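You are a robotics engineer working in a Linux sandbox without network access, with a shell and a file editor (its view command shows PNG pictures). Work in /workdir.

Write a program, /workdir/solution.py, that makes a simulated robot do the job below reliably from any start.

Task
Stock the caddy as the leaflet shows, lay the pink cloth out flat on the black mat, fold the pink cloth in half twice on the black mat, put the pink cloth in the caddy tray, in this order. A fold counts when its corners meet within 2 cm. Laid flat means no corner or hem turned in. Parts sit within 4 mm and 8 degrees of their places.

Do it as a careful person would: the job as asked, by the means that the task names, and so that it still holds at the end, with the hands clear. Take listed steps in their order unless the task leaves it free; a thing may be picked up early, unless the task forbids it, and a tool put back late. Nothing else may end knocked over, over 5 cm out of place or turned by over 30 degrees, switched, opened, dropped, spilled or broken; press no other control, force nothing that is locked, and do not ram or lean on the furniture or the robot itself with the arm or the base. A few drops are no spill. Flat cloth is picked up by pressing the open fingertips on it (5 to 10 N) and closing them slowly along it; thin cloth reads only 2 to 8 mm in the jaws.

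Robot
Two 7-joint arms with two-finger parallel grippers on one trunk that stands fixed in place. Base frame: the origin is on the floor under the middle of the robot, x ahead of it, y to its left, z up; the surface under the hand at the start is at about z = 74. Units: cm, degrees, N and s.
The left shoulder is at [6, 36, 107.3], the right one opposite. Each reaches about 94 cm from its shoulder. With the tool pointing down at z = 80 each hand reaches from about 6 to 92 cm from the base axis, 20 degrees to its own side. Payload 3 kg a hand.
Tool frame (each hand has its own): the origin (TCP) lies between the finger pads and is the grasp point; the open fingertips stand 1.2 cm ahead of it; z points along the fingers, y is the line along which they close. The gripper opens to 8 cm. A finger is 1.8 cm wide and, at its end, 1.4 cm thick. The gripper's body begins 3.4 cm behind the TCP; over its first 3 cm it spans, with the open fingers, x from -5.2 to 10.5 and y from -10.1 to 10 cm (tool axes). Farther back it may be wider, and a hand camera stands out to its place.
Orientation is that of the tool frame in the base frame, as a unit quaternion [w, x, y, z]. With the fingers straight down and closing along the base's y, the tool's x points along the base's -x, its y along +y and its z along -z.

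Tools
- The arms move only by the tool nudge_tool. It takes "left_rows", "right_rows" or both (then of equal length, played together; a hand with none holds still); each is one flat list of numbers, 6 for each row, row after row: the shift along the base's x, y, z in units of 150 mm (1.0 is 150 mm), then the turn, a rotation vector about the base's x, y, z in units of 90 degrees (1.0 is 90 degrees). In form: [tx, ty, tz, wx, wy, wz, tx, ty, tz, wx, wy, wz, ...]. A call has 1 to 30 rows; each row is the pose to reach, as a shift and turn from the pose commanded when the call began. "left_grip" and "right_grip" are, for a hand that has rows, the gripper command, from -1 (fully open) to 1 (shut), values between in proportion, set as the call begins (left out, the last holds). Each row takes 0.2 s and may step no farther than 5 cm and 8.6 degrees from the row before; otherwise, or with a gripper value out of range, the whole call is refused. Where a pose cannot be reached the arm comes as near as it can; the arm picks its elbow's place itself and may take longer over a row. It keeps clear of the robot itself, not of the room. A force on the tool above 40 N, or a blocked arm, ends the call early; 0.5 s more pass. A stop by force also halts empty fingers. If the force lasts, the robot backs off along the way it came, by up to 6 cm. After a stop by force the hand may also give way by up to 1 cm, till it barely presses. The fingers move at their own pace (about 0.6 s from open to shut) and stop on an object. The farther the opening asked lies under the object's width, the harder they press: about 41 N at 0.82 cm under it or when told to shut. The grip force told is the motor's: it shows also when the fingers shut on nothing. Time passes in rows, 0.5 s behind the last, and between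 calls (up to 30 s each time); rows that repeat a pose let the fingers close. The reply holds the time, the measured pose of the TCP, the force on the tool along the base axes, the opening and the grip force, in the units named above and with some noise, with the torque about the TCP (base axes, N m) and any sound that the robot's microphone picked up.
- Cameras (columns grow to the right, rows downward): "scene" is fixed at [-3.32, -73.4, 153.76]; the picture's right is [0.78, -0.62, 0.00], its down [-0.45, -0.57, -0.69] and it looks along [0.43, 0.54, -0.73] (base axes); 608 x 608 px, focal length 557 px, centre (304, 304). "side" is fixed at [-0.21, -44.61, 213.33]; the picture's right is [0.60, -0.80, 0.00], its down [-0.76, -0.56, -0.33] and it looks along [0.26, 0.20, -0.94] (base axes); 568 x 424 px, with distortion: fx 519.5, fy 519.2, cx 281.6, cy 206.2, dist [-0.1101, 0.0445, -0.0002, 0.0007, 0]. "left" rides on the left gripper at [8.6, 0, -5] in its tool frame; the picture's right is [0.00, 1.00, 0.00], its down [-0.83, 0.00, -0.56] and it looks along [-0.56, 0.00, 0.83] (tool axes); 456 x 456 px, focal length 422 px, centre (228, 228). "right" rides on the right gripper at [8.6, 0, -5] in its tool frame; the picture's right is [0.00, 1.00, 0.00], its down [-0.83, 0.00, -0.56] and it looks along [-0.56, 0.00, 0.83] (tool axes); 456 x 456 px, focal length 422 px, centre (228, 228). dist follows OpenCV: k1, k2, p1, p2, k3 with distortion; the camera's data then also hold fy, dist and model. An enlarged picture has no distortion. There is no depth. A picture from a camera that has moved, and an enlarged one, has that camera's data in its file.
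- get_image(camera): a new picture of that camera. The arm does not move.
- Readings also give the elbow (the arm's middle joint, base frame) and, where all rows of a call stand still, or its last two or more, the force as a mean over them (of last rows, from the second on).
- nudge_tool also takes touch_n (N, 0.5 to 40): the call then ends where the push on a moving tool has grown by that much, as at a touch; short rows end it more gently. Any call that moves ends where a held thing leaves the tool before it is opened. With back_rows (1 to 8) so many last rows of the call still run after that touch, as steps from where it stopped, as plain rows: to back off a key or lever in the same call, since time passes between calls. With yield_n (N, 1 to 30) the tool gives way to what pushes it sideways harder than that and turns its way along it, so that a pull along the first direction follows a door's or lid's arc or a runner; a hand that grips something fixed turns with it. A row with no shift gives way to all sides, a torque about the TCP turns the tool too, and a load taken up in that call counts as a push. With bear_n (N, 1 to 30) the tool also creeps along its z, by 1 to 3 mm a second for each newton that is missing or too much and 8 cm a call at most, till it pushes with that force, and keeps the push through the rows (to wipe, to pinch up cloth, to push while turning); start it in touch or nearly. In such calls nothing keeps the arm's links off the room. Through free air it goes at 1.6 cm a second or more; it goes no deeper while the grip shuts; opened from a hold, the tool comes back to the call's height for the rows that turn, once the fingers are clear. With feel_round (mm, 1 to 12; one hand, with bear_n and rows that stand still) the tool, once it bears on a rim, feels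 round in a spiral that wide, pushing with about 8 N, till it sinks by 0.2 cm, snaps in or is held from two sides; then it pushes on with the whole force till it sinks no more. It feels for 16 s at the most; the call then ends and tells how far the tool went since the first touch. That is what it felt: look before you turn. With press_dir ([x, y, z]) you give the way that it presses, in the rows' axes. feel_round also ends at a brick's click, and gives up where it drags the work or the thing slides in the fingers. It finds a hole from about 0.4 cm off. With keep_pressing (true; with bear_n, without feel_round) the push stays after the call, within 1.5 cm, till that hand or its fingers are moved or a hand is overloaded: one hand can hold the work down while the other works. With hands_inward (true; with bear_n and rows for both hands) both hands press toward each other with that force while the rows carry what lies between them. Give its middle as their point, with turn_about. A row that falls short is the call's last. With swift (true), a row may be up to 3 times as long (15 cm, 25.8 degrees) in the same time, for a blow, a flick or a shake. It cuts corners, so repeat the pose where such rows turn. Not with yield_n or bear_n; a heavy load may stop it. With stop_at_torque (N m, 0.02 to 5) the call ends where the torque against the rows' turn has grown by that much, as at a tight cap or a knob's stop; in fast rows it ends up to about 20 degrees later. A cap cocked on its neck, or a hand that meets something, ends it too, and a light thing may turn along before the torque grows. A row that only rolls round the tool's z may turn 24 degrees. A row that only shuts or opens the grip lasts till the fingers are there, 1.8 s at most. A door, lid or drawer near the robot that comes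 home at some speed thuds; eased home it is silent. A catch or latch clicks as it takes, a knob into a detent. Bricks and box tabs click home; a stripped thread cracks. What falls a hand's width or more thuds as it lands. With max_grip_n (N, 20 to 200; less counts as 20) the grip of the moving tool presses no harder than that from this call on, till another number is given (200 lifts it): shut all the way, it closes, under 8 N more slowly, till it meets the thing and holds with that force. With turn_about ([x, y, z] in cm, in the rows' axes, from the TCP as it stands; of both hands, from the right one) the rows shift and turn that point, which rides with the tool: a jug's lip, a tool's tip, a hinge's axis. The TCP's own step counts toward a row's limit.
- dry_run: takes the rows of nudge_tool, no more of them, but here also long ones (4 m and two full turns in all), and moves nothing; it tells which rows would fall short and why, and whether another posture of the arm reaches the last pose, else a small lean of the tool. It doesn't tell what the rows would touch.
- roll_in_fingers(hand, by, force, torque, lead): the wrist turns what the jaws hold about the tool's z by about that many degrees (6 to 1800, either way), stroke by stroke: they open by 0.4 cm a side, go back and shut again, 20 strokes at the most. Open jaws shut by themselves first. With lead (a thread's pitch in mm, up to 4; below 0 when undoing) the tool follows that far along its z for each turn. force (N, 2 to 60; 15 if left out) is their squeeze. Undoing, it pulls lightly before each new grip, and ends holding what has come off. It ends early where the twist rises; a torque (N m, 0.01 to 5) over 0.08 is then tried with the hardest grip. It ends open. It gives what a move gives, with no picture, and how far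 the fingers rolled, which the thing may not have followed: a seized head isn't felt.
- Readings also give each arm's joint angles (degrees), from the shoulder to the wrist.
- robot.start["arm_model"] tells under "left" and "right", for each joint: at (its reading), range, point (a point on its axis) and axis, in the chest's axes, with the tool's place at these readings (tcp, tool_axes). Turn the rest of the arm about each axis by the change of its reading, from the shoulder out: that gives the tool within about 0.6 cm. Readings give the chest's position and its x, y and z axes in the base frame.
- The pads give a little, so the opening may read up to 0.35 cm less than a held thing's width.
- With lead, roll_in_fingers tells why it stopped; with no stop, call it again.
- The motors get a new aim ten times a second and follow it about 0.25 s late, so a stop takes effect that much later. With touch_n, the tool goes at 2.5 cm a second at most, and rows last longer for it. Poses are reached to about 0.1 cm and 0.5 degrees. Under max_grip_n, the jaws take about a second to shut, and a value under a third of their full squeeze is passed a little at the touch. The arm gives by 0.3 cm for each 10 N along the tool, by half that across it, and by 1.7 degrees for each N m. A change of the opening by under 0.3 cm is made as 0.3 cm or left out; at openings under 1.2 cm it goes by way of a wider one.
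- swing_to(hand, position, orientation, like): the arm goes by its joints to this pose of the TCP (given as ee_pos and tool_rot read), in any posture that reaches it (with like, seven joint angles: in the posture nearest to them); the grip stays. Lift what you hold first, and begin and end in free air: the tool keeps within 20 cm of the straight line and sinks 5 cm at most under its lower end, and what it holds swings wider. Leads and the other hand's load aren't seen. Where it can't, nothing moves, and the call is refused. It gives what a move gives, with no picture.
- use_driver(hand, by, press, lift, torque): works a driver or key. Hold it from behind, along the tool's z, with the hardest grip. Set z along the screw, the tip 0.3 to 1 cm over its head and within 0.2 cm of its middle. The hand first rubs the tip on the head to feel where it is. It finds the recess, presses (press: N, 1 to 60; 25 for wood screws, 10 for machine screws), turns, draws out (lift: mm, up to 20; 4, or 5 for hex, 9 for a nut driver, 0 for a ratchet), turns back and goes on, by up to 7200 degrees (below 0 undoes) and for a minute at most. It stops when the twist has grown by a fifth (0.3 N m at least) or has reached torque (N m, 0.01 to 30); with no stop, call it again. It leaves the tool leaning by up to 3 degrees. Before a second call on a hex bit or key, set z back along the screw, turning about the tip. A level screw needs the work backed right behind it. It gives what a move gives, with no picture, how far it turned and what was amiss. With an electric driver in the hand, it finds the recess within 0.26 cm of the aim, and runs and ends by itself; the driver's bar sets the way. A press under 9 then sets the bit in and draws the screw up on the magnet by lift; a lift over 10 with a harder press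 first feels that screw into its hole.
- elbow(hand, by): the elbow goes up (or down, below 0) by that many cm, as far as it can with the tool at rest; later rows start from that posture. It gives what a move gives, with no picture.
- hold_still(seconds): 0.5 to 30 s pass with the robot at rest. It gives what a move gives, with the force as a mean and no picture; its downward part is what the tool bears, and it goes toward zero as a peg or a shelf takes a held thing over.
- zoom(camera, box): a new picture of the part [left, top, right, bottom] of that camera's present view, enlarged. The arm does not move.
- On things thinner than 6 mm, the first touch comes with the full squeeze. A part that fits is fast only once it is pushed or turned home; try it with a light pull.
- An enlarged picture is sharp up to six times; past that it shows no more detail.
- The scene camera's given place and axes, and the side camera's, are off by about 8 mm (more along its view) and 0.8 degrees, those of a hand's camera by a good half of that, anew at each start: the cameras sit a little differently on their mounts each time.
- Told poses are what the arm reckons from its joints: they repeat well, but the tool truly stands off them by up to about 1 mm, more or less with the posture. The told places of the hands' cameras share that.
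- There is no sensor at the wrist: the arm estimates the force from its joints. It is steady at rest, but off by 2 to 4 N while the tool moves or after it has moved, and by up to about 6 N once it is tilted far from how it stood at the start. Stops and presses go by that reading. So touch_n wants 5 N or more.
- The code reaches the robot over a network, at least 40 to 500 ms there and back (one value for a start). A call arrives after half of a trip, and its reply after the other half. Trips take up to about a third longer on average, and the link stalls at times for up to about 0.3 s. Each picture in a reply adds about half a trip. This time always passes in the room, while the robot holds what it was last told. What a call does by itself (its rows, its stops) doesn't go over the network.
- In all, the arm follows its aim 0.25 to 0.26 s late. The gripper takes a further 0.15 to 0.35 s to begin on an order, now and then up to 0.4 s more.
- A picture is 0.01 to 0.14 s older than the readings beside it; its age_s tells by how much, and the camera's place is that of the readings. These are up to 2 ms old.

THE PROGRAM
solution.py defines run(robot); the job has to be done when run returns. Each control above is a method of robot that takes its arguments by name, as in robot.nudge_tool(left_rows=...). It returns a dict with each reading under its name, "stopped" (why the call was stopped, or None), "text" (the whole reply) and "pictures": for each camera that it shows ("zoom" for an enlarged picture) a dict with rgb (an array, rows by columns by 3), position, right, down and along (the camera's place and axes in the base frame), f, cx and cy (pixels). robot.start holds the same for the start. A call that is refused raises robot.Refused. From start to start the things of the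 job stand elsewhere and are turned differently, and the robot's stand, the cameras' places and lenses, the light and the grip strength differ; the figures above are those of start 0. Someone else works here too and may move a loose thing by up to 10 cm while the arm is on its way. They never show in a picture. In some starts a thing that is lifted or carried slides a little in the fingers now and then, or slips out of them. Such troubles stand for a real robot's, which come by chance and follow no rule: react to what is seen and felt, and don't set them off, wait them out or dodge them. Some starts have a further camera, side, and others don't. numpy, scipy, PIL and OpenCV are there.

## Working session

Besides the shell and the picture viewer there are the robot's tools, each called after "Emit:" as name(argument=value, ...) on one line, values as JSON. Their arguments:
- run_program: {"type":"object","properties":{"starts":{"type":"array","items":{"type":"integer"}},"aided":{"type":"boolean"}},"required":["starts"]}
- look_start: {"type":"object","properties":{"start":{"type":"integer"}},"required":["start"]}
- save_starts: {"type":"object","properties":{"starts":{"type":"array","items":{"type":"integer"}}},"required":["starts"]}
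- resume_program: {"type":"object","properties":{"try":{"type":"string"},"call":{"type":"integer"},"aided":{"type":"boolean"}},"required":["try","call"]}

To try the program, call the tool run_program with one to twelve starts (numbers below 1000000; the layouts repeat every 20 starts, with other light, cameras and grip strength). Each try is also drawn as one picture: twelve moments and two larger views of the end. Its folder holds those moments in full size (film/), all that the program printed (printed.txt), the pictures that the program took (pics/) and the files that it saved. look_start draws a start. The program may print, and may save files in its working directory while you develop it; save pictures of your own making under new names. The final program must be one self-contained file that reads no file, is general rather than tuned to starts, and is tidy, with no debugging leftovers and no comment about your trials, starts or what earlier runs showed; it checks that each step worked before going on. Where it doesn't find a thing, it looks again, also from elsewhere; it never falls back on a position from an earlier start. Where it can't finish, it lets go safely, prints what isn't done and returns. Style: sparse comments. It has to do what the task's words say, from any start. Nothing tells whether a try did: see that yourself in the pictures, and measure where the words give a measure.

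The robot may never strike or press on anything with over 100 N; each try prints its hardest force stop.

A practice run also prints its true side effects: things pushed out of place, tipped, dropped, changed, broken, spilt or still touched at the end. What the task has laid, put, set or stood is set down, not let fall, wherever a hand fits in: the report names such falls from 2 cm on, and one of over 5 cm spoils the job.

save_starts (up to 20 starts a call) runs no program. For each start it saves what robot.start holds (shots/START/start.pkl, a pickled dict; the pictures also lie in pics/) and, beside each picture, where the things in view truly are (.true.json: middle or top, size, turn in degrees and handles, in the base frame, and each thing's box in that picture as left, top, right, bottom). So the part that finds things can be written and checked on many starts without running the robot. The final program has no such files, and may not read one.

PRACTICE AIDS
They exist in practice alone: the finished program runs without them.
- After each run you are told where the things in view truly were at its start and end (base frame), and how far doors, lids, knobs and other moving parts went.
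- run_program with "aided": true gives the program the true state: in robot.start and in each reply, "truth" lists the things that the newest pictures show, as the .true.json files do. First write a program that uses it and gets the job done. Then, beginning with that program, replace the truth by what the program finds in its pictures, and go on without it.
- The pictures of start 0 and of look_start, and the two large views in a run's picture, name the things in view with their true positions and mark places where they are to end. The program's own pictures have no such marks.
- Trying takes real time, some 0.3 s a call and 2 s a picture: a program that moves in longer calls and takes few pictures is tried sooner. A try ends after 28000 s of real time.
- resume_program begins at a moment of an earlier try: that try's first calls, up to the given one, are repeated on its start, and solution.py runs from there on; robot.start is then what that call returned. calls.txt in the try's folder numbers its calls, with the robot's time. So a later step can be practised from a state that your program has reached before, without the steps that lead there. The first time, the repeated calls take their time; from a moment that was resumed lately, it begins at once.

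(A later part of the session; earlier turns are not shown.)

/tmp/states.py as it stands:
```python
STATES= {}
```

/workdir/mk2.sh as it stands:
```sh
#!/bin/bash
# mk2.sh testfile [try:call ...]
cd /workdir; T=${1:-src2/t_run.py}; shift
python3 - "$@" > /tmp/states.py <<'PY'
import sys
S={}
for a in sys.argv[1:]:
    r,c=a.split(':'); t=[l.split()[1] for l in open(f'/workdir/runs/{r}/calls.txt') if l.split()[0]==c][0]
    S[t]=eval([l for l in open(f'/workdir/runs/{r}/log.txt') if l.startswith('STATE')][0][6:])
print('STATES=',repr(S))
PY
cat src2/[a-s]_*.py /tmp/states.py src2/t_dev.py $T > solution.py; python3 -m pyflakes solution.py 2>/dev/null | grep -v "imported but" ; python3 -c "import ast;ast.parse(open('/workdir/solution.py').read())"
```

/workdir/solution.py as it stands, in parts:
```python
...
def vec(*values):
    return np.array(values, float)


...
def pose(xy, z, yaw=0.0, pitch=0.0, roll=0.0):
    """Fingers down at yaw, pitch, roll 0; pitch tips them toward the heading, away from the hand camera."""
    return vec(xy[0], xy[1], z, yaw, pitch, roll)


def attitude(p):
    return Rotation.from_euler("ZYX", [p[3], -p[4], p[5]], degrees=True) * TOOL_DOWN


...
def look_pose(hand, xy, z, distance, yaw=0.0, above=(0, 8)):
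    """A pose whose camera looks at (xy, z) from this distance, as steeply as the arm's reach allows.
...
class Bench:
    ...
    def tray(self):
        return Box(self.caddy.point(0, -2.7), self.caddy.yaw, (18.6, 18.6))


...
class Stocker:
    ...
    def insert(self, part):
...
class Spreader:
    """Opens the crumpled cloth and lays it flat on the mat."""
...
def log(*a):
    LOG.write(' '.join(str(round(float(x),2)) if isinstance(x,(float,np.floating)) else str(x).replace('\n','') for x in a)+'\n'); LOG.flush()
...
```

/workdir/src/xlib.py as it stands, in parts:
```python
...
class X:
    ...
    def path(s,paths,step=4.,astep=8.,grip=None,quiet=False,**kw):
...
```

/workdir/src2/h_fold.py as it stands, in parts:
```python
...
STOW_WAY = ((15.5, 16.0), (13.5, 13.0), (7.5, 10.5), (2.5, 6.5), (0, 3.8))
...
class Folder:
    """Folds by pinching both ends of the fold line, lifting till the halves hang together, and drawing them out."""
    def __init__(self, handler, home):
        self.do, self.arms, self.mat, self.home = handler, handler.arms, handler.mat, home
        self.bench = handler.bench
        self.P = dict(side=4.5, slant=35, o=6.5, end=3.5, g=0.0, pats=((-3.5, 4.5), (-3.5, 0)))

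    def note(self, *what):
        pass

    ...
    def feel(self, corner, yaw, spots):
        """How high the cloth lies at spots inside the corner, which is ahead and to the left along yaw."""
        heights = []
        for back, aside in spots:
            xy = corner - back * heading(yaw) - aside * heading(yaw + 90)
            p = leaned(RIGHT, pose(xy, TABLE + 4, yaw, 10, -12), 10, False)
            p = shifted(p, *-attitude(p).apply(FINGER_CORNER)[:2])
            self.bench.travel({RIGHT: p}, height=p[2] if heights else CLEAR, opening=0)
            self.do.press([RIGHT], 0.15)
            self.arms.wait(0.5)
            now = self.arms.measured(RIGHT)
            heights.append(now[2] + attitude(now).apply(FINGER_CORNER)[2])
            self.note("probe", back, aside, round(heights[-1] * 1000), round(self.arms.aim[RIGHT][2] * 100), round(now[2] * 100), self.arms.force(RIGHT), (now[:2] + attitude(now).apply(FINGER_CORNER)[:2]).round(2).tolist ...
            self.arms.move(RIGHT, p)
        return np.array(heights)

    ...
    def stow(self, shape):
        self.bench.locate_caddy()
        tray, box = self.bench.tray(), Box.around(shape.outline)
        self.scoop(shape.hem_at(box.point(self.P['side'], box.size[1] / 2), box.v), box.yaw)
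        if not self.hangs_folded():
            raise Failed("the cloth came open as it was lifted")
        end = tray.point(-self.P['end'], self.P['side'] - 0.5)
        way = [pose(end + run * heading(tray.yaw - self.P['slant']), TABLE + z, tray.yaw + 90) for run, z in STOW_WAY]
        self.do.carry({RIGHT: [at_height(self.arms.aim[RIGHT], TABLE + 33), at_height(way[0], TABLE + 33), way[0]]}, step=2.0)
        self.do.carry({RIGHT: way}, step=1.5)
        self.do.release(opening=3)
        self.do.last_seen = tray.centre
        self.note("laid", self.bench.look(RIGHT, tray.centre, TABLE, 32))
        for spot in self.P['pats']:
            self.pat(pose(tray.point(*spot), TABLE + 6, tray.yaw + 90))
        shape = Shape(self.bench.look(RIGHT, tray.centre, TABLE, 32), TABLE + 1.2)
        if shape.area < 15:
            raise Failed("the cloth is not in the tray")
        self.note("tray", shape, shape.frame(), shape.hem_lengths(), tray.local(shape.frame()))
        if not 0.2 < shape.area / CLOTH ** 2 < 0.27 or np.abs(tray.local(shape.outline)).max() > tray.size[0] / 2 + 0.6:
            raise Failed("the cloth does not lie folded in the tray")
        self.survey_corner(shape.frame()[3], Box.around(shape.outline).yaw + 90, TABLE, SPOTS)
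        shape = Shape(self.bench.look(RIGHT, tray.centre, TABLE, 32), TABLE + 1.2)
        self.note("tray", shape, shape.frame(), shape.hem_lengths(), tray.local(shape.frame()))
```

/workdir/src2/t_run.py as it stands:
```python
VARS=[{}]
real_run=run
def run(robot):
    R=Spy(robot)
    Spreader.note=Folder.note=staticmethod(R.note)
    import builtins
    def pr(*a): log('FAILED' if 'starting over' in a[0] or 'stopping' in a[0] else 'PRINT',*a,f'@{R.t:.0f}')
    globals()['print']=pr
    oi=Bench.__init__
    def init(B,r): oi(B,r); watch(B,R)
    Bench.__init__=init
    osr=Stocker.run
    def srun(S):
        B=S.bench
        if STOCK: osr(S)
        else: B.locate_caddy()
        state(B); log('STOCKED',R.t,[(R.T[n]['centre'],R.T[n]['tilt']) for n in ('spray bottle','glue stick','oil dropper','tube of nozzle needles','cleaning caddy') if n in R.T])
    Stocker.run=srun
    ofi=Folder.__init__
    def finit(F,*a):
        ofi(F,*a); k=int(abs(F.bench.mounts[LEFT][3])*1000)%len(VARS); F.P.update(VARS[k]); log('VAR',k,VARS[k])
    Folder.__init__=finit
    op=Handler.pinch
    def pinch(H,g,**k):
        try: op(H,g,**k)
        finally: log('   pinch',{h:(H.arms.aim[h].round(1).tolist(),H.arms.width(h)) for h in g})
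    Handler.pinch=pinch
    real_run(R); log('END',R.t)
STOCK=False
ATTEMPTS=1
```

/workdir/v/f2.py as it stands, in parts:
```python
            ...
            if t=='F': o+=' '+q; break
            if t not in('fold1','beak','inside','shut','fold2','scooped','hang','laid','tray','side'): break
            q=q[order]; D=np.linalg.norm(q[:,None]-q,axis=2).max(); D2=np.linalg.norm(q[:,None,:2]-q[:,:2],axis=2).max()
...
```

```bash
cd /workdir; python3 - <<'E'
s=open('src2/h_fold.py').read()
s=s.replace("end=3.5, g=0.0, pats=((-3.5, 4.5), (-3.5, 0)))","end=3.0, g=0.0, pats=((-3, 4.5), (-3, 0)))")
s=s.replace("TABLE + z, tray.yaw + 90) for run, z in STOW_WAY]","TABLE + z, tray.yaw + 85) for run, z in STOW_WAY]")
open('src2/h_fold.py','w').write(s)
s=open('src2/t_run.py').read()
s=s.replace("    Spreader.note=Folder.note=staticmethod(R.note)\n","""    Folder.note=staticmethod(R.note)
    def snote(*a):
        R.note(*a)
        if R.t>CAP and a[0] in('kite','toward'): raise TimeoutError
    Spreader.note=staticmethod(snote)
""").replace("    real_run(R); log('END',R.t)","""    try: real_run(R)
    except TimeoutError: log('FAILED cap')
    log('END',R.t)""")+"CAP=480\n"
open('src2/t_run.py','w').write(s)
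s=open('v/f2.py').read()
s=s.replace("'tray','side')","'tray','side','probe')")
open('v/f2.py','w').write(s)
E
./mk2.sh; python3 - <<'E'
import sys; sys.path.insert(0,'/workdir')
import importlib.util,numpy as np,os
os.chdir('/tmp')
sp=importlib.util.spec_from_file_location('s','/workdir/solution.py'); m=importlib.util.module_from_spec(sp); sp.loader.exec_module(m)
p=m.pose((0,0),0,0,10,-12)
for x in(-.9,.9):
  for y in(-1.4,1.4): print(x,y,m.attitude(p).apply([x,y,1.2]).round(2).tolist())
print(m.attitude(p).apply(m.HAND_BODY).min(0),m.attitude(p).apply(m.HAND_BODY).max(0))
print(m.look_pose('right',m.vec(50,-20),74,26,yaw=135,above=(44,4)))
E
```

```text
-0.9 -1.4 [1.04, -1.62, -0.71]
-0.9 1.4 [1.14, 1.12, -1.29]
0.9 -1.4 [-0.73, -1.62, -1.03]
0.9 1.4 [-0.63, 1.12, -1.6]
[-11.5  -9.1   0.3] [ 4.9 10.5  6.2]
[ 55.2 -25.2  90.5 135.    9.8   0. ]
```

```bash
cd /workdir; sed -i 's/pose(xy, TABLE + 4, yaw, 10, -12)/pose(xy, TABLE + 4.6, yaw, 8, -11)/' src2/h_fold.py; ./mk2.sh
```

```text
(no output)
```

Emit:
run_program(starts=[160,161,162,163,164,165,166,168,169,170,171,172], aided=true)

```text
start 160: the program ran to its end; ended at 807 s after 375 calls; force stops 3, the hardest at 40 N; side effects: none; picture: runs/111_start160/film.png
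truly, at the start (base frame, cm): spray bottle middle [41.8, -59.6, 79.7], turned 163.0 degrees; glue stick middle [34.1, -53.5, 78.6], turned 84.0 degrees; oil dropper middle [36.2, -37.7, 78.4], turned -85.0 degrees; tube of nozzle needles middle [34.7, -31.7, 78.3], turned -90.0 degrees; pink cloth middle [56.8, 28.4, 76.0], its own corners [[45.3, 24.0, 74.1], [56.9, 26.7, 74.1], [64.9, 39.3, 74.1], [56.2, 21.8, 74.1]], 25% lying open; black mat top [48.2, -8.0, 74.3], turned -90.0 degrees; caddy tray top [49.7, -44.5, 74.7], turned -90.0 degrees; cleaning caddy middle [49.7, -41.8, 75.6], turned -90.0 degrees; leaflet middle [81.2, -15.0, 87.3], turned -97.0 degrees
truly, at the end (base frame, cm): spray bottle middle [41.8, -59.6, 79.7], turned 163.0 degrees; glue stick middle [34.1, -53.5, 78.6], turned 84.0 degrees; oil dropper middle [36.5, -33.7, 75.0], turned -4.0 degrees; tube of nozzle needles middle [34.7, -31.7, 78.3], turned -90.0 degrees; pink cloth middle [48.5, -44.9, 75.1], its own corners [[41.1, -37.7, 74.8], [43.9, -39.0, 74.8], [42.1, -39.2, 74.8], [41.2, -38.8, 76.2]], 27% lying open; black mat top [48.2, -8.0, 74.3], turned -90.0 degrees; caddy tray top [49.7, -44.5, 74.7], turned -90.0 degrees; cleaning caddy middle [49.7, -41.8, 75.6], turned -90.0 degrees

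start 161: the program ran to its end; ended at 648 s after 308 calls; force stops 0; side effects: none; picture: runs/111_start161/film.png
truly, at the start (base frame, cm): spray bottle middle [42.7, -55.5, 79.7], turned 18.0 degrees; glue stick middle [39.0, -36.9, 78.6], turned -156.0 degrees; oil dropper middle [43.9, -47.3, 78.4], turned -82.0 degrees; tube of nozzle needles middle [41.3, -31.5, 78.3], turned -119.0 degrees; pink cloth middle [59.4, 19.9, 75.9], its own corners [[48.9, 15.7, 74.1], [59.9, 17.3, 74.1], [67.9, 30.9, 74.1], [60.0, 13.3, 74.1]], 22% lying open; black mat top [58.2, -8.0, 74.3], turned -90.0 degrees; caddy tray top [59.7, -44.5, 74.7], turned -90.0 degrees; cleaning caddy middle [59.7, -41.8, 75.6], turned -90.0 degrees
truly, at the end (base frame, cm): spray bottle middle [42.7, -55.5, 79.7], turned 18.0 degrees; glue stick middle [39.0, -36.9, 78.6], turned -156.0 degrees; oil dropper middle [43.9, -47.3, 78.4], turned -82.0 degrees; tube of nozzle needles middle [41.3, -31.5, 78.3], turned -119.0 degrees; pink cloth middle [59.1, -44.5, 75.1], its own corners [[53.0, -36.7, 74.8], [52.8, -38.0, 74.8], [51.7, -38.0, 75.0], [53.2, -36.3, 75.1]], 28% lying open; black mat top [58.2, -8.0, 74.3], turned -90.0 degrees; caddy tray top [59.7, -44.5, 74.7], turned -90.0 degrees; cleaning caddy middle [59.7, -41.8, 75.6], turned -90.0 degrees

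start 162: the program ran to its end; ended at 710 s after 322 calls; force stops 0; side effects: none; picture: runs/111_start162/film.png
truly, at the start (base frame, cm): spray bottle middle [43.7, -34.7, 79.7], turned -29.0 degrees; glue stick middle [48.9, -42.6, 78.6], turned -119.0 degrees; oil dropper middle [48.1, -23.4, 78.4], turned -109.0 degrees; tube of nozzle needles middle [48.7, -19.3, 78.3], turned -123.0 degrees; pink cloth middle [69.0, 41.4, 76.0], its own corners [[58.5, 37.6, 74.1], [68.9, 40.3, 74.1], [74.7, 50.8, 74.1], [71.0, 33.1, 74.3]], 20% lying open; black mat top [63.2, 7.0, 74.3], turned -90.0 degrees; caddy tray top [64.7, -29.5, 74.7], turned -90.0 degrees; cleaning caddy middle [64.7, -26.8, 75.6], turned -90.0 degrees
truly, at the end (base frame, cm): spray bottle middle [43.7, -34.7, 79.7], turned -29.0 degrees; glue stick middle [48.9, -42.6, 78.6], turned -119.0 degrees; oil dropper middle [48.1, -23.4, 78.4], turned -109.0 degrees; tube of nozzle needles middle [48.7, -19.3, 78.3], turned -123.0 degrees; pink cloth middle [65.0, -30.1, 75.3], its own corners [[58.0, -22.7, 74.8], [57.8, -23.0, 74.9], [58.5, -23.6, 74.8], [59.1, -22.6, 74.8]], 26% lying open; black mat top [63.2, 7.0, 74.3], turned -90.0 degrees; caddy tray top [64.7, -29.5, 74.7], turned -90.0 degrees

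start 163: the program ran to its end; ended at 389 s after 178 calls; force stops 0; side effects: none; picture: runs/111_start163/film.png
truly, at the start (base frame, cm): spray bottle middle [52.5, -43.5, 79.7], turned -147.0 degrees; glue stick middle [48.6, -15.5, 78.6], turned 16.0 degrees; oil dropper middle [53.5, -19.9, 78.4], turned -100.0 degrees; tube of nozzle needles middle [57.2, -13.7, 78.3], turned -99.0 degrees; pink cloth middle [67.2, 41.3, 76.0], its own corners [[57.6, 41.5, 74.4], [68.0, 41.2, 74.1], [75.9, 51.1, 74.2], [61.8, 36.9, 74.1]], 21% lying open; black mat top [68.2, 12.0, 74.3], turned -90.0 degrees; caddy tray top [69.7, -24.5, 74.7], turned -90.0 degrees; cleaning caddy middle [69.7, -21.8, 75.6], turned -90.0 degrees
truly, at the end (base frame, cm): spray bottle middle [52.5, -43.5, 79.7], turned -147.0 degrees; glue stick middle [48.6, -15.5, 78.6], turned 16.0 degrees; oil dropper middle [53.5, -19.9, 78.4], turned -100.0 degrees; tube of nozzle needles middle [57.2, -13.7, 78.3], turned -99.0 degrees; pink cloth middle [59.0, 12.0, 74.7], its own corners [[65.7, 19.1, 74.5], [66.0, 19.3, 74.8], [65.8, 19.6, 74.9], [64.6, 19.0, 74.4]], 26% lying open; black mat top [68.2, 12.0, 74.3], turned -90.0 degrees; caddy tray top [69.7, -24.5, 74.7], turned -90.0 degrees

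start 164: the program ran to its end; ended at 564 s after 274 calls; force stops 0; side effects: none; picture: runs/111_start164/film.png
truly, at the start (base frame, cm): spray bottle middle [48.4, -42.8, 79.7], turned 155.0 degrees; glue stick middle [43.8, -9.8, 78.6], turned -153.0 degrees; oil dropper middle [44.0, -28.5, 78.4], turned -109.0 degrees; tube of nozzle needles middle [48.9, -18.2, 78.3], turned -113.0 degrees; pink cloth middle [59.5, 41.2, 76.4], its own corners [[48.0, 41.0, 74.3], [60.1, 39.8, 74.1], [68.2, 51.1, 74.1], [53.0, 37.3, 77.7]], 19% lying open; black mat top [63.2, 7.0, 74.3], turned -90.0 degrees; caddy tray top [64.7, -29.5, 74.7], turned -90.0 degrees; cleaning caddy middle [64.7, -26.8, 75.6], turned -90.0 degrees
truly, at the end (base frame, cm): spray bottle middle [48.4, -42.8, 79.7], turned 155.0 degrees; glue stick middle [43.8, -9.8, 78.6], turned -153.0 degrees; oil dropper middle [44.0, -28.5, 78.4], turned -109.0 degrees; tube of nozzle needles middle [48.9, -18.2, 78.3], turned -113.0 degrees; pink cloth middle [64.3, -29.9, 75.2], its own corners [[57.6, -22.9, 75.0], [57.8, -22.6, 75.7], [57.6, -22.9, 76.4], [57.6, -23.6, 74.9]], 27% lying open; black mat top [63.2, 7.0, 74.3], turned -90.0 degrees; caddy tray top [64.7, -29.5, 74.7], turned -90.0 degrees

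start 165: the program ran to its end; ended at 731 s after 343 calls; force stops 1, the hardest at 40 N; side effects: none; picture: runs/111_start165/film.png
truly, at the start (base frame, cm): spray bottle middle [42.3, -40.8, 79.7], turned -155.0 degrees; glue stick middle [36.9, -26.8, 78.6], turned 97.0 degrees; oil dropper middle [34.4, -11.1, 78.4], turned -117.0 degrees; tube of nozzle needles middle [40.9, -14.7, 78.3], turned -114.0 degrees; pink cloth middle [55.7, 44.9, 76.2], its own corners [[45.7, 39.8, 74.1], [56.1, 42.7, 74.1], [61.4, 56.4, 74.1], [56.1, 37.4, 74.1]], 20% lying open; black mat top [53.2, 17.0, 74.3], turned -90.0 degrees; caddy tray top [54.7, -19.5, 74.7], turned -90.0 degrees; cleaning caddy middle [54.7, -16.8, 75.6], turned -90.0 degrees; leaflet middle [87.1, 12.9, 87.3], turned -94.0 degrees; test cube middle [92.1, -31.7, 75.5], turned -81.0 degrees
truly, at the end (base frame, cm): spray bottle middle [42.3, -40.8, 79.7], turned -155.0 degrees; glue stick middle [36.9, -26.8, 78.6], turned 97.0 degrees; oil dropper middle [34.4, -11.1, 78.4], turned -117.0 degrees; tube of nozzle needles middle [38.1, -11.6, 74.7], turned -138.0 degrees; pink cloth middle [54.4, -19.3, 75.1], its own corners [[47.5, -12.5, 74.9], [46.6, -13.1, 75.1], [46.4, -13.5, 75.2], [47.4, -12.8, 74.8]], 27% lying open; black mat top [53.2, 17.0, 74.3], turned -90.0 degrees; caddy tray top [54.7, -19.5, 74.7], turned -90.0 degrees

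start 166: the program ran to its end; ended at 515 s after 269 calls; force stops 0; side effects: none; picture: runs/111_start166/film.png
truly, at the start (base frame, cm): spray bottle middle [46.5, -42.9, 79.7], turned 93.0 degrees; glue stick middle [41.1, -42.9, 78.6], turned 26.0 degrees; oil dropper middle [44.0, -52.7, 78.4], turned -79.0 degrees; tube of nozzle needles middle [39.2, -36.5, 78.3], turned -99.0 degrees; pink cloth middle [64.7, 13.4, 76.0], its own corners [[52.3, 13.3, 74.3], [62.7, 14.1, 74.1], [76.5, 22.4, 74.3], [61.3, 7.2, 74.9]], 20% lying open; black mat top [58.2, -13.0, 74.3], turned -90.0 degrees; caddy tray top [59.7, -49.5, 74.7], turned -90.0 degrees; cleaning caddy middle [59.7, -46.8, 75.6], turned -90.0 degrees
truly, at the end (base frame, cm): spray bottle middle [44.9, -39.4, 79.7], turned 81.0 degrees; glue stick middle [41.1, -42.9, 78.6], turned 26.0 degrees; oil dropper middle [44.0, -52.7, 78.4], turned -79.0 degrees; tube of nozzle needles middle [39.2, -36.5, 78.3], turned -99.0 degrees; pink cloth middle [58.6, -49.5, 75.2], its own corners [[52.4, -42.4, 74.9], [51.2, -42.4, 75.3], [50.9, -42.8, 75.3], [52.5, -43.0, 74.8]], 28% lying open; black mat top [58.2, -13.0, 74.3], turned -90.0 degrees; caddy tray top [59.7, -49.5, 74.7], turned -90.0 degrees; cleaning caddy middle [59.7, -46.8, 75.6], turned -90.0 degrees

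start 168: the program ran to its end; ended at 595 s after 300 calls; force stops 1, the hardest at 40 N; side effects: none; picture: runs/111_start168/film.png
truly, at the start (base frame, cm): spray bottle middle [47.1, -45.7, 79.7], turned -163.0 degrees; glue stick middle [39.1, -22.6, 78.6], turned 167.0 degrees; oil dropper middle [45.7, -34.5, 78.4], turned -60.0 degrees; tube of nozzle needles middle [40.2, -14.8, 78.3], turned -60.0 degrees; pink cloth middle [64.2, 33.8, 75.9], its own corners [[53.1, 32.1, 74.1], [62.5, 33.7, 74.1], [73.5, 43.1, 74.1], [61.3, 28.3, 74.9]], 20% lying open; black mat top [58.2, 7.0, 74.3], turned -90.0 degrees; caddy tray top [59.7, -29.5, 74.7], turned -90.0 degrees; cleaning caddy middle [59.7, -26.8, 75.6], turned -90.0 degrees; leaflet middle [91.3, -5.0, 87.3], turned -84.0 degrees
truly, at the end (base frame, cm): spray bottle middle [47.1, -45.7, 79.7], turned -163.0 degrees; glue stick middle [39.1, -22.6, 78.6], turned 167.0 degrees; oil dropper middle [45.7, -34.5, 78.4], turned -60.0 degrees; tube of nozzle needles middle [40.2, -14.8, 78.3], turned -60.0 degrees; pink cloth middle [60.1, -29.1, 75.3], its own corners [[51.8, -24.0, 75.1], [51.2, -24.4, 74.8], [50.9, -25.1, 75.3], [52.3, -25.2, 74.8]], 26% lying open; black mat top [58.2, 7.0, 74.3], turned -90.0 degrees; caddy tray top [59.7, -29.5, 74.7], turned -90.0 degrees

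start 169: the program ran to its end; ended at 414 s after 206 calls; force stops 4, the hardest at 40 N; side effects: none; picture: runs/111_start169/film.png
truly, at the start (base frame, cm): spray bottle middle [45.2, -51.1, 79.7], turned 44.0 degrees; glue stick middle [40.4, -20.5, 78.6], turned -13.0 degrees; oil dropper middle [38.7, -30.4, 78.4], turned -101.0 degrees; tube of nozzle needles middle [36.0, -20.5, 78.3], turned -120.0 degrees; pink cloth middle [58.5, 40.2, 76.4], its own corners [[49.0, 34.3, 74.1], [60.3, 38.2, 74.1], [64.1, 51.3, 74.1], [58.3, 34.5, 74.8]], 19% lying open; black mat top [53.2, 7.0, 74.3], turned -90.0 degrees; caddy tray top [54.7, -29.5, 74.7], turned -90.0 degrees; cleaning caddy middle [54.7, -26.8, 75.6], turned -90.0 degrees; leaflet middle [87.5, 6.8, 87.3], turned -101.0 degrees
truly, at the end (base frame, cm): spray bottle middle [45.2, -51.1, 79.7], turned 44.0 degrees; glue stick middle [40.4, -20.5, 78.6], turned -13.0 degrees; oil dropper middle [38.7, -30.4, 78.4], turned -101.0 degrees; tube of nozzle needles middle [36.0, -20.5, 78.3], turned -120.0 degrees; pink cloth middle [51.2, 8.7, 74.5], its own corners [[36.2, 15.2, 74.4], [36.5, 15.4, 74.4], [66.0, 15.6, 75.4], [64.5, 14.1, 75.1]], 52% lying open; black mat top [53.2, 7.0, 74.3], turned -90.0 degrees; caddy tray top [54.7, -29.5, 74.7], turned -90.0 degrees; cleaning caddy middle [54.7, -26.8, 75.6], turned -90.0 degrees

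start 170: the program ran to its end; ended at 897 s after 344 calls; force stops 0; side effects: none; picture: runs/111_start170/film.png
truly, at the start (base frame, cm): spray bottle middle [36.8, -38.4, 79.7], turned -31.0 degrees; glue stick middle [33.4, -16.0, 78.6], turned -82.0 degrees; oil dropper middle [40.1, -32.5, 78.4], turned -73.0 degrees; tube of nozzle needles middle [36.8, -21.7, 78.3], turned -88.0 degrees; pink cloth middle [57.5, 40.9, 75.9], its own corners [[47.0, 41.1, 74.5], [58.0, 39.6, 74.1], [65.2, 49.6, 74.1], [53.8, 34.7, 74.1]], 20% lying open; black mat top [53.2, 7.0, 74.3], turned -90.0 degrees; caddy tray top [54.7, -29.5, 74.7], turned -90.0 degrees; cleaning caddy middle [54.7, -26.8, 75.6], turned -90.0 degrees; leaflet middle [85.0, 2.3, 87.3], turned -98.0 degrees; test cube middle [92.1, -41.7, 75.5], turned -81.0 degrees
truly, at the end (base frame, cm): spray bottle middle [36.8, -38.4, 79.7], turned -31.0 degrees; glue stick middle [33.4, -16.0, 78.6], turned -82.0 degrees; oil dropper middle [40.1, -32.5, 78.4], turned -73.0 degrees; tube of nozzle needles middle [36.8, -21.7, 78.3], turned -88.0 degrees; pink cloth middle [54.5, -29.3, 75.1], its own corners [[47.1, -23.2, 75.4], [46.7, -23.9, 74.8], [46.9, -22.7, 74.8], [46.9, -22.7, 75.0]], 26% lying open; black mat top [53.2, 7.0, 74.3], turned -90.0 degrees; caddy tray top [54.7, -29.5, 74.7], turned -90.0 degrees; cleaning caddy middle [54.7, -26.8, 75.6], turned -90.0 degrees

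start 171: the program ran to its end; ended at 629 s after 292 calls; force stops 1, the hardest at 40 N; side effects: care needles on the floor; picture: runs/111_start171/film.png
truly, at the start (base frame, cm): spray bottle middle [47.2, -54.5, 79.7], turned 123.0 degrees; glue stick middle [40.1, -34.3, 78.6], turned 67.0 degrees; oil dropper middle [36.5, -39.6, 78.4], turned -80.0 degrees; tube of nozzle needles middle [33.7, -28.3, 78.3], turned -66.0 degrees; pink cloth middle [59.3, 31.3, 76.0], its own corners [[51.3, 24.6, 74.1], [60.2, 30.2, 74.1], [62.4, 41.1, 74.4], [62.1, 25.2, 74.1]], 19% lying open; black mat top [53.2, -3.0, 74.3], turned -90.0 degrees; caddy tray top [54.7, -39.5, 74.7], turned -90.0 degrees; cleaning caddy middle [54.7, -36.8, 75.6], turned -90.0 degrees
truly, at the end (base frame, cm): spray bottle middle [47.2, -54.5, 79.7], turned 123.0 degrees; glue stick middle [38.7, -29.1, 75.4], turned -136.0 degrees; oil dropper middle [36.5, -39.6, 78.4], turned -80.0 degrees; tube of nozzle needles middle [24.5, -16.4, 0.7], turned 53.0 degrees; pink cloth middle [54.2, -39.5, 75.2], its own corners [[47.3, -32.7, 74.9], [47.2, -32.3, 75.1], [46.2, -33.1, 74.9], [47.4, -33.7, 74.8]], 27% lying open; black mat top [53.2, -3.0, 74.3], turned -90.0 degrees; caddy tray top [54.7, -39.5, 74.7], turned -90.0 degrees; cleaning caddy middle [54.7, -36.8, 75.6], turned -90.0 degrees

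start 172: the program ran to its end; ended at 508 s after 203 calls; force stops 0; side effects: care cloth is still touched; picture: runs/111_start172/film.png
truly, at the start (base frame, cm): spray bottle middle [38.2, -64.5, 79.7], turned 146.0 degrees; glue stick middle [40.2, -55.0, 78.6], turned -172.0 degrees; oil dropper middle [35.8, -53.4, 78.4], turned -114.0 degrees; tube of nozzle needles middle [36.5, -49.0, 78.3], turned -74.0 degrees; pink cloth middle [60.9, 9.3, 76.1], its own corners [[51.3, 3.4, 74.1], [61.1, 7.6, 74.1], [67.9, 20.8, 74.1], [62.4, 3.5, 74.1]], 21% lying open; black mat top [53.2, -23.0, 74.3], turned -90.0 degrees; caddy tray top [54.7, -59.5, 74.7], turned -90.0 degrees; cleaning caddy middle [54.7, -56.8, 75.6], turned -90.0 degrees; leaflet middle [87.8, -26.2, 87.3], turned -78.0 degrees
truly, at the end (base frame, cm): spray bottle middle [38.2, -64.5, 79.7], turned 146.0 degrees; glue stick middle [40.2, -55.0, 78.6], turned -172.0 degrees; oil dropper middle [35.8, -53.4, 78.4], turned -114.0 degrees; tube of nozzle needles middle [36.5, -49.0, 78.3], turned -74.0 degrees; pink cloth middle [43.5, 1.9, 75.1], its own corners [[40.2, -15.8, 74.4], [44.0, -5.4, 74.5], [44.8, 23.4, 76.5], [49.8, -4.4, 74.4]], 42% lying open; black mat top [53.2, -23.0, 74.3], turned -90.0 degrees; caddy tray top [54.7, -59.5, 74.7], turned -90.0 degrees; leaflet middle [87.8, -26.2, 87.3], turned -78.0 degrees
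```

```bash
cd /workdir; python3 v/f2.py 111; grep -E "FAILED|!" runs/111_start*/log.txt | cut -c1-220
```

```text
111_start160 R 0 {} [ 0.   0.4  1.6  0. ]
   [187] skew -0.1 -0.8 | shut -0.2 -0.9 trav 3.0 2.8 w0.47 0.38 | fold2[247] x[ 0.4 -1.5 -0.4  0.5] y[-0.4  0.1 -0.   0.7] z[ 0.   0.   2.2  0.2] = 2.5 (2.1) | fold2[295] x[ 0.5 -1.4 -0.4  0.6] y[-0.4  0.1 -0.2  0.8] z[ 0.   0.   1.9  0.1] = 2.2 (2.1)
    tray[333] x[ 2.2  0.5 -0.5 -0.5] y[ 0.1 -0.2 -0.1  1.3] z[ 0.   0.   1.6  0. ] = 3.1 (3.0)
    tray[374] x[ 2.2  0.4 -0.5 -0.6] y[-0.1 -0.3  0.1  1.2] z[ 0.   0.   1.4  0. ] = 3.1 (3.1)
111_start161 R 0 {} [ 0.   0.   0.2  0. ]
   [157] skew -0.3  0.2 | shut -0.4 -0.5 trav 2.7 2.3 w0.36 0.33 | fold2[180] x[ 0.6 -0.9 -0.5  0.8] y[-0.2  0.2  0.8 -0.6] z[ 0.   0.3  0.5  0.2] = 1.9 (1.9) | fold2[228] x[ 0.6 -1.  -0.6  0.9] y[-0.2  0.2  0.9 -0.6] z[ 0.   0.1  0.3  0.1] = 2.1 (2.1)
    tray[266] x[ 0.   0.  -1.3  0.2] y[ 0.6 -0.6 -0.6  1. ] z[ 0.   0.   0.4  0.2] = 2.2 (2.2)
    tray[307] x[ 0.1 -0.1 -1.2  0.3] y[ 0.6 -0.6 -0.6  1.1] z[ 0.   0.   0.2  0.3] = 2.3 (2.3)
111_start162 R 0 {} [ 0.   0.   1.9  0. ]
   [172] skew -0.2 -0.4 | shut -0.1 -0.7 trav 2.8 2.7 w0.44 0.37 | fold2[195] x[ 0.2 -0.7 -0.2  0.4] y[-0.5 -0.1  0.1  0.7] z[ 0.   0.   1.8  0.2] = 1.9 (1.4) | fold2[242] x[-0.1 -0.9  0.   0.2] y[-0.6 -0.2  0.2  0.5] z[ 0.   0.   0.7  0.2] = 1.3 (1.3)
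    tray[280] x[ 0.9  0.2 -0.5 -0.2] y[ 0.2 -0.8 -0.1  0.2] z[ 0.   0.   0.1  0. ] = 1.4 (1.4)
    tray[321] x[ 0.9  0.2 -0.5 -0.2] y[ 0.2 -0.8 -0.1  0.2] z[ 0.   0.   0.1  0. ] = 1.4 (1.4)
111_start163 R 0 {} [ 0.   0.   0.3  0. ]
   [111] skew -0.5  0.1 | shut -0.3 -0.2 trav 3.5 2.9 w0.43 0.38 | fold2[134] x[ 0.  -1.1 -0.1  0.1] y[ 0.1 -0.1  0.4 -0. ] z[ 0.1  0.   0.6  0.4] = 1.3 (1.2) FAILED stopping: the hand did not get to its place: out of reach @382
111_start164 R 0 {} [ 0.2  0.   0.6  0. ]
   [124] skew  0.0 -0.3 | shut -0.2 -0.4 trav 2.7 2.6 w0.48 0.35 | fold2[147] x[ 0.1 -0.5 -0.1  0.2] y[ 0.  -0.4  0.2  0. ] z[ 0.1  0.   1.1  0.9] = 1.3 (0.8) | fold2[194] x[ 0.1 -0.5 -0.   0.3] y[ 0.  -0.4  0.3  0. ] z[ 0.1  0.   1.   0.9] = 1.3 (0.9)
    tray[232] x[-0.2 -0.3  0.3  0.2] y[ 0.1 -0.6 -0.1  0.3] z[ 0.4  0.   2.2  1.1] = 2.3 (1.0)
    tray[273] x[ 0.   0.   0.   0.2] y[ 0.  -0.7  0.   0.3] z[ 0.1  0.   1.5  0.8] = 1.7 (1.0)
111_start165 R 0 {} [ 0.   0.2  0.1  0. ]
   [193] skew -0.4  0.1 | shut -0.5 -0.2 trav 1.9 2.8 w0.43 0.35 | fold2[216] x[ 0.3 -0.2 -0.2  0.2] y[-0.2 -0.4  0.6  0.2] z[ 0.1  0.   0.7  0.7] = 1.3 (1.1) | fold2[263] x[ 0.1 -0.4 -0.1  0.1] y[-0.3 -0.4  0.8  0.3] z[ 0.1  0.   0.6  0.6] = 1.4 (1.2)
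    tray[301] x[ 0.5  0.4 -0.6 -0.4] y[ 0.4  0.1 -0.7 -0.2] z[ 0.1  0.   0.6  0.3] = 1.6 (1.6)
    tray[342] x[ 0.5  0.4 -0.6 -0.4] y[ 0.4  0.1 -0.6 -0.2] z[ 0.1  0.   0.4  0.3] = 1.5 (1.5)
111_start166 R 0 {} [ 0.6  1.2  0.   0. ]
   [119] skew -0.9  0.1 | shut -0.5 -0.2 trav 3.4 2.8 w0.42 0.35 | fold2[142] x[ 0.  -1.1  0.  -0.1] y[-0.  -0.   0.1  0.3] z[ 0.   0.   0.5  0.4] = 1.2 (1.1) | fold2[189] x[-0.  -1.1  0.   0. ] y[-0.1 -0.1  0.2  0.1] z[ 0.   0.   0.5  0.3] = 1.3 (1.2)
    tray[227] x[ 0.2  0.3 -1.2 -0.2] y[ 0.2 -0.4 -0.1  0.1] z[ 0.2  0.   1.3  1.6] = 2.0 (1.5)
    tray[268] x[ 0.6  0.7 -0.9 -0.6] y[ 0.2 -0.4 -0.2  0.2] z[ 0.1  0.   0.5  0.5] = 1.7 (1.6)
111_start168 R 0 {} [ 0.4  0.1  0.2  1.3]
   [106] skew -0.6 -0.2 | shut -0.4 -0.4 trav 3.5 2.9 w0.4 0.36 | fold2[170] x[ 0.1 -1.1 -0.1  0.3] y[-0.2 -0.1  0.1  0.1] z[ 0.3  0.   1.4  0.4] = 1.7 (1.4) | fold2[218] x[ 0.1 -1.1 -0.   0.3] y[-0.1 -0.1  0.2  0.1] z[ 0.2  0.   1.   0.3] = 1.5 (1.4)
    tray[256] x[ 0.1  0.6 -0.6 -0.1] y[ 0.7 -0.5 -0.4  0.4] z[ 0.2  0.   0.8  0. ] = 1.5 (1.4)
    tray[299] x[ 0.3  0.8 -0.6 -0.3] y[ 0.8 -0.4 -0.4  0.4] z[ 0.3  0.   0.5  0. ] = 1.5 (1.4)
111_start169 R 0 {} [ 0.2  0.   0.4  0. ]
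   [104] skew -0.3  1.5 FAILED stopping: the fingers did not get hold of the fold @409
111_start170 R 0 {} [ 0.   0.   0.   0.3]
   [193] skew -0.4 -0.1 | shut -0.4 -0.5 trav 3.2 3.1 w0.4 0.33 | fold2[216] x[ 0.2 -1.1 -0.2  0.5] y[-0.1  0.1  0.6 -0.1] z[ 0.   0.   0.5  0.2] = 1.6 (1.6) | fold2[263] x[ 0.1 -1.2 -0.1  0.3] y[-0.1  0.1  0.5 -0.1] z[ 0.   0.   0.4  0.2] = 1.5 (1.5)
    tray[301] x[-0.1 -0.2  0.2  0.1] y[ 0.2 -1.1 -0.1  0.3] z[ 0.1  0.   0.9  0.3] = 1.5 (1.4)
    tray[342] x[ 0.  -0.2  0.2  0. ] y[ 0.2 -0.9 -0.2  0.2] z[ 0.   0.   0.6  0.2] = 1.2 (1.2)
111_start171 R 0 {} [ 0.  0.  0.  0.]
   [141] skew -1.0  0.5 | shut -1.2  0.4 trav 2.5 2.1 w0.34 0.39 | fold2[164] x[-0.1 -1.3  0.1  0.4] y[-0.1  0.1  0.3 -0.2] z[ 0.   0.1  0.6  0.1] = 1.7 (1.7) | fold2[211] x[-0.1 -1.3  0.1  0.4] y[-0.1  0.1  0.3 -0.2] z[ 0.   0.   0.5  0.1] = 1.7 (1.7)
    tray[249] x[ 0.   0.1 -0.9  0. ] y[ 0.2 -0.8 -0.2  0.6] z[ 0.1  0.   0.2  0.4] = 1.5 (1.4)
    tray[290] x[ 0.   0.1 -1.  -0. ] y[ 0.2 -0.8 -0.2  0.6] z[ 0.1  0.   0.1  0.3] = 1.4 (1.4)
runs/111_start160/log.txt:   ! limit 18.3 right [9.0, -31.0, -2.0, 173.0, -1.0, 38.0, -52.0] [36.0, -32.0, 93.0, 60.0, 0.0, 0.0]
runs/111_start160/log.txt:   ! limit 267.9 left [76.0, 28.0, -31.0, 67.0, 14.0, 89.0, 118.0] [45.0, -20.0, 119.0, 70.0, 0.0, 0.0]
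runs/111_start160/log.txt:   ! limit 454.1 left [18.0, 33.0, 35.0, 132.0, -75.0, 30.0, 119.0] [33.0, -6.0, 77.0, 1.0, 15.0, 0.0]
runs/111_start160/log.txt:   ! 511.5 stopped in row 1 (right hand): the force on the tool passed its limit at 40 ['pinch', 'pinch', 'shut', 'set_opening'] [([45.92, -14.07, 75.73], 2.67)]
runs/111_start160/log.txt:   ! 537.6 stopped in row 1 (right hand): the force on the tool passed its limit at 40 ['pinch', 'pinch', 'shut', 'set_opening'] [([45.99, -14.2, 75.73], 0.25)]
runs/111_start160/log.txt:   ! 552.1 stopped in row 1 (right hand): the force on the tool passed its limit at 40 ['pinch', 'pinch', 'shut', 'set_opening'] [([46.13, -14.34, 75.73], 3.02)]
runs/111_start160/log.txt:   ! 686.6 stopped in row 1 (right hand): the held thing left the tool; the commanded  ['put_cloth_away', 'stow', 'scoop', 'move'] [([50.27, -2.65, 75.88], 0.95)]
runs/111_start161/log.txt:   ! 519.5 stopped in row 1 (right hand): the held thing left the tool; the commanded  ['put_cloth_away', 'stow', 'scoop', 'move'] [([53.26, -3.04, 75.87], 1.22)]
runs/111_start162/log.txt:   ! limit 118.9 left [19.0, 15.0, 27.0, 84.0, -7.0, 83.0, 116.0] [53.0, -6.0, 119.0, 70.0, 0.0, 0.0]
runs/111_start163/log.txt:   ! reach 378.6 {'right': ([68.0, 20.0, 79.0, 3.0, 18.0, -11.0], [67.0, 19.0, 79.0, 3.0, 18.0, -11.0], 73, [45.8, 84.2, 2.4, 24.9, -24.7, 67.2, 53.7])}
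runs/111_start163/log.txt:   ! reach 381.6 {'right': ([68.0, 20.0, 79.0, 3.0, 18.0, -11.0], [67.0, 19.0, 79.0, 3.0, 18.0, -11.0], 73, [46.0, 82.0, 1.2, 28.7, -23.7, 65.6, 54.0])}
runs/111_start163/log.txt:FAILED stopping: the hand did not get to its place: out of reach @382
runs/111_start164/log.txt:   ! 155.3 stopped in row 1 (right hand): the held thing left the tool; the commanded  ['pinch', 'pinch', 'shut', 'set_opening'] [([47.63, 3.84, 76.33], 0.19)]
runs/111_start165/log.txt:[71] 148 FAILED the fingers did not get hold of the cloth | ([[61.2, 6.2, 76.5], [46.3, 23.4, 74.7], [61.3, 46.9, 74.1], [44.4, 28.6, 75.0]], 0.42, 79.3, [22.8, 40.8])
runs/111_start165/log.txt:   ! 265.2 stopped in row 1 (left hand): the force on the tool passed its limit at 40  ['pinch', 'pinch', 'shut', 'set_opening'] [([44.18, 25.04, 75.54], 0.27)]
runs/111_start165/log.txt:   ! reach 291.2 {'right': ([49.0, 12.0, 78.0, 93.0, 0.0, 0.0], [49.0, 14.0, 97.0, 20.0, -28.0, 0.0], 57, [32.6, 43.9, 19.6, 68.0, 0.1, 94.0, 30.1])}
runs/111_start168/log.txt:   ! 320.6 stopped in row 1 (right hand): the force on the tool passed its limit at 40 ['pinch', 'pinch', 'shut', 'set_opening'] [([56.29, 1.03, 75.71], 1.4)]
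runs/111_start169/log.txt:   ! 287.3 stopped in row 1 (right hand): the force on the tool passed its limit at 40 ['pinch', 'pinch', 'shut', 'set_opening'] [([51.43, 0.91, 75.79], 0.08)]
runs/111_start169/log.txt:   ! 295.1 stopped in row 1 (right hand): the force on the tool passed its limit at 40 ['pinch', 'pinch', 'shut', 'set_opening'] [([51.33, 1.02, 75.79], 1.33)]
runs/111_start169/log.txt:   ! 304.1 stopped in row 1 (right hand): the force on the tool passed its limit at 40 ['pinch', 'pinch', 'shut', 'set_opening'] [([51.25, 1.05, 75.77], 0.11)]
runs/111_start169/log.txt:   ! 404.2 stopped in row 1 (right hand): the force on the tool passed its limit at 40 ['pinch', 'pinch', 'shut', 'set_opening'] [([51.37, 1.05, 75.78], 0.0)]
runs/111_start169/log.txt:FAILED stopping: the fingers did not get hold of the fold @409
runs/111_start170/log.txt:   ! limit 133.3 left [0.0, 3.0, 48.0, 99.0, -2.0, 79.0, 118.0] [45.0, -6.0, 119.0, 70.0, 0.0, 0.0]
runs/111_start171/log.txt:   ! 93.8 stopped in row 1 (right hand): the force on the tool passed its limit at 40 ['pinch', 'pinch', 'shut', 'set_opening'] [([42.99, -4.71, 75.53], 0.22)]
runs/111_start171/log.txt:   ! limit 303.5 left [8.0, 35.0, 36.0, 133.0, -83.0, 28.0, 116.0] [38.0, -1.0, 76.0, 1.0, 15.0, -0.0]
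runs/111_start172/log.txt:   ! limit 121.5 left [76.0, 30.0, -31.0, 63.0, 15.0, 90.0, 118.0] [45.0, -21.0, 119.0, 70.0, 0.0, 0.0]
runs/111_start172/log.txt:   ! limit 164.8 left [76.0, 30.0, -32.0, 63.0, 15.0, 91.0, 118.0] [45.0, -21.0, 119.0, 70.0, 0.0, 0.0]
runs/111_start172/log.txt:   ! limit 240.1 right [1.0, -10.0, 16.0, 170.0, 8.0, 19.0, -42.0] [37.0, -28.0, 85.0, 50.0, 0.0, 0.0]
runs/111_start172/log.txt:   ! limit 497.9 left [76.0, 30.0, -31.0, 63.0, 15.0, 90.0, 118.0] [45.0, -21.0, 119.0, 70.0, 0.0, 0.0]
runs/111_start172/log.txt:FAILED cap
```

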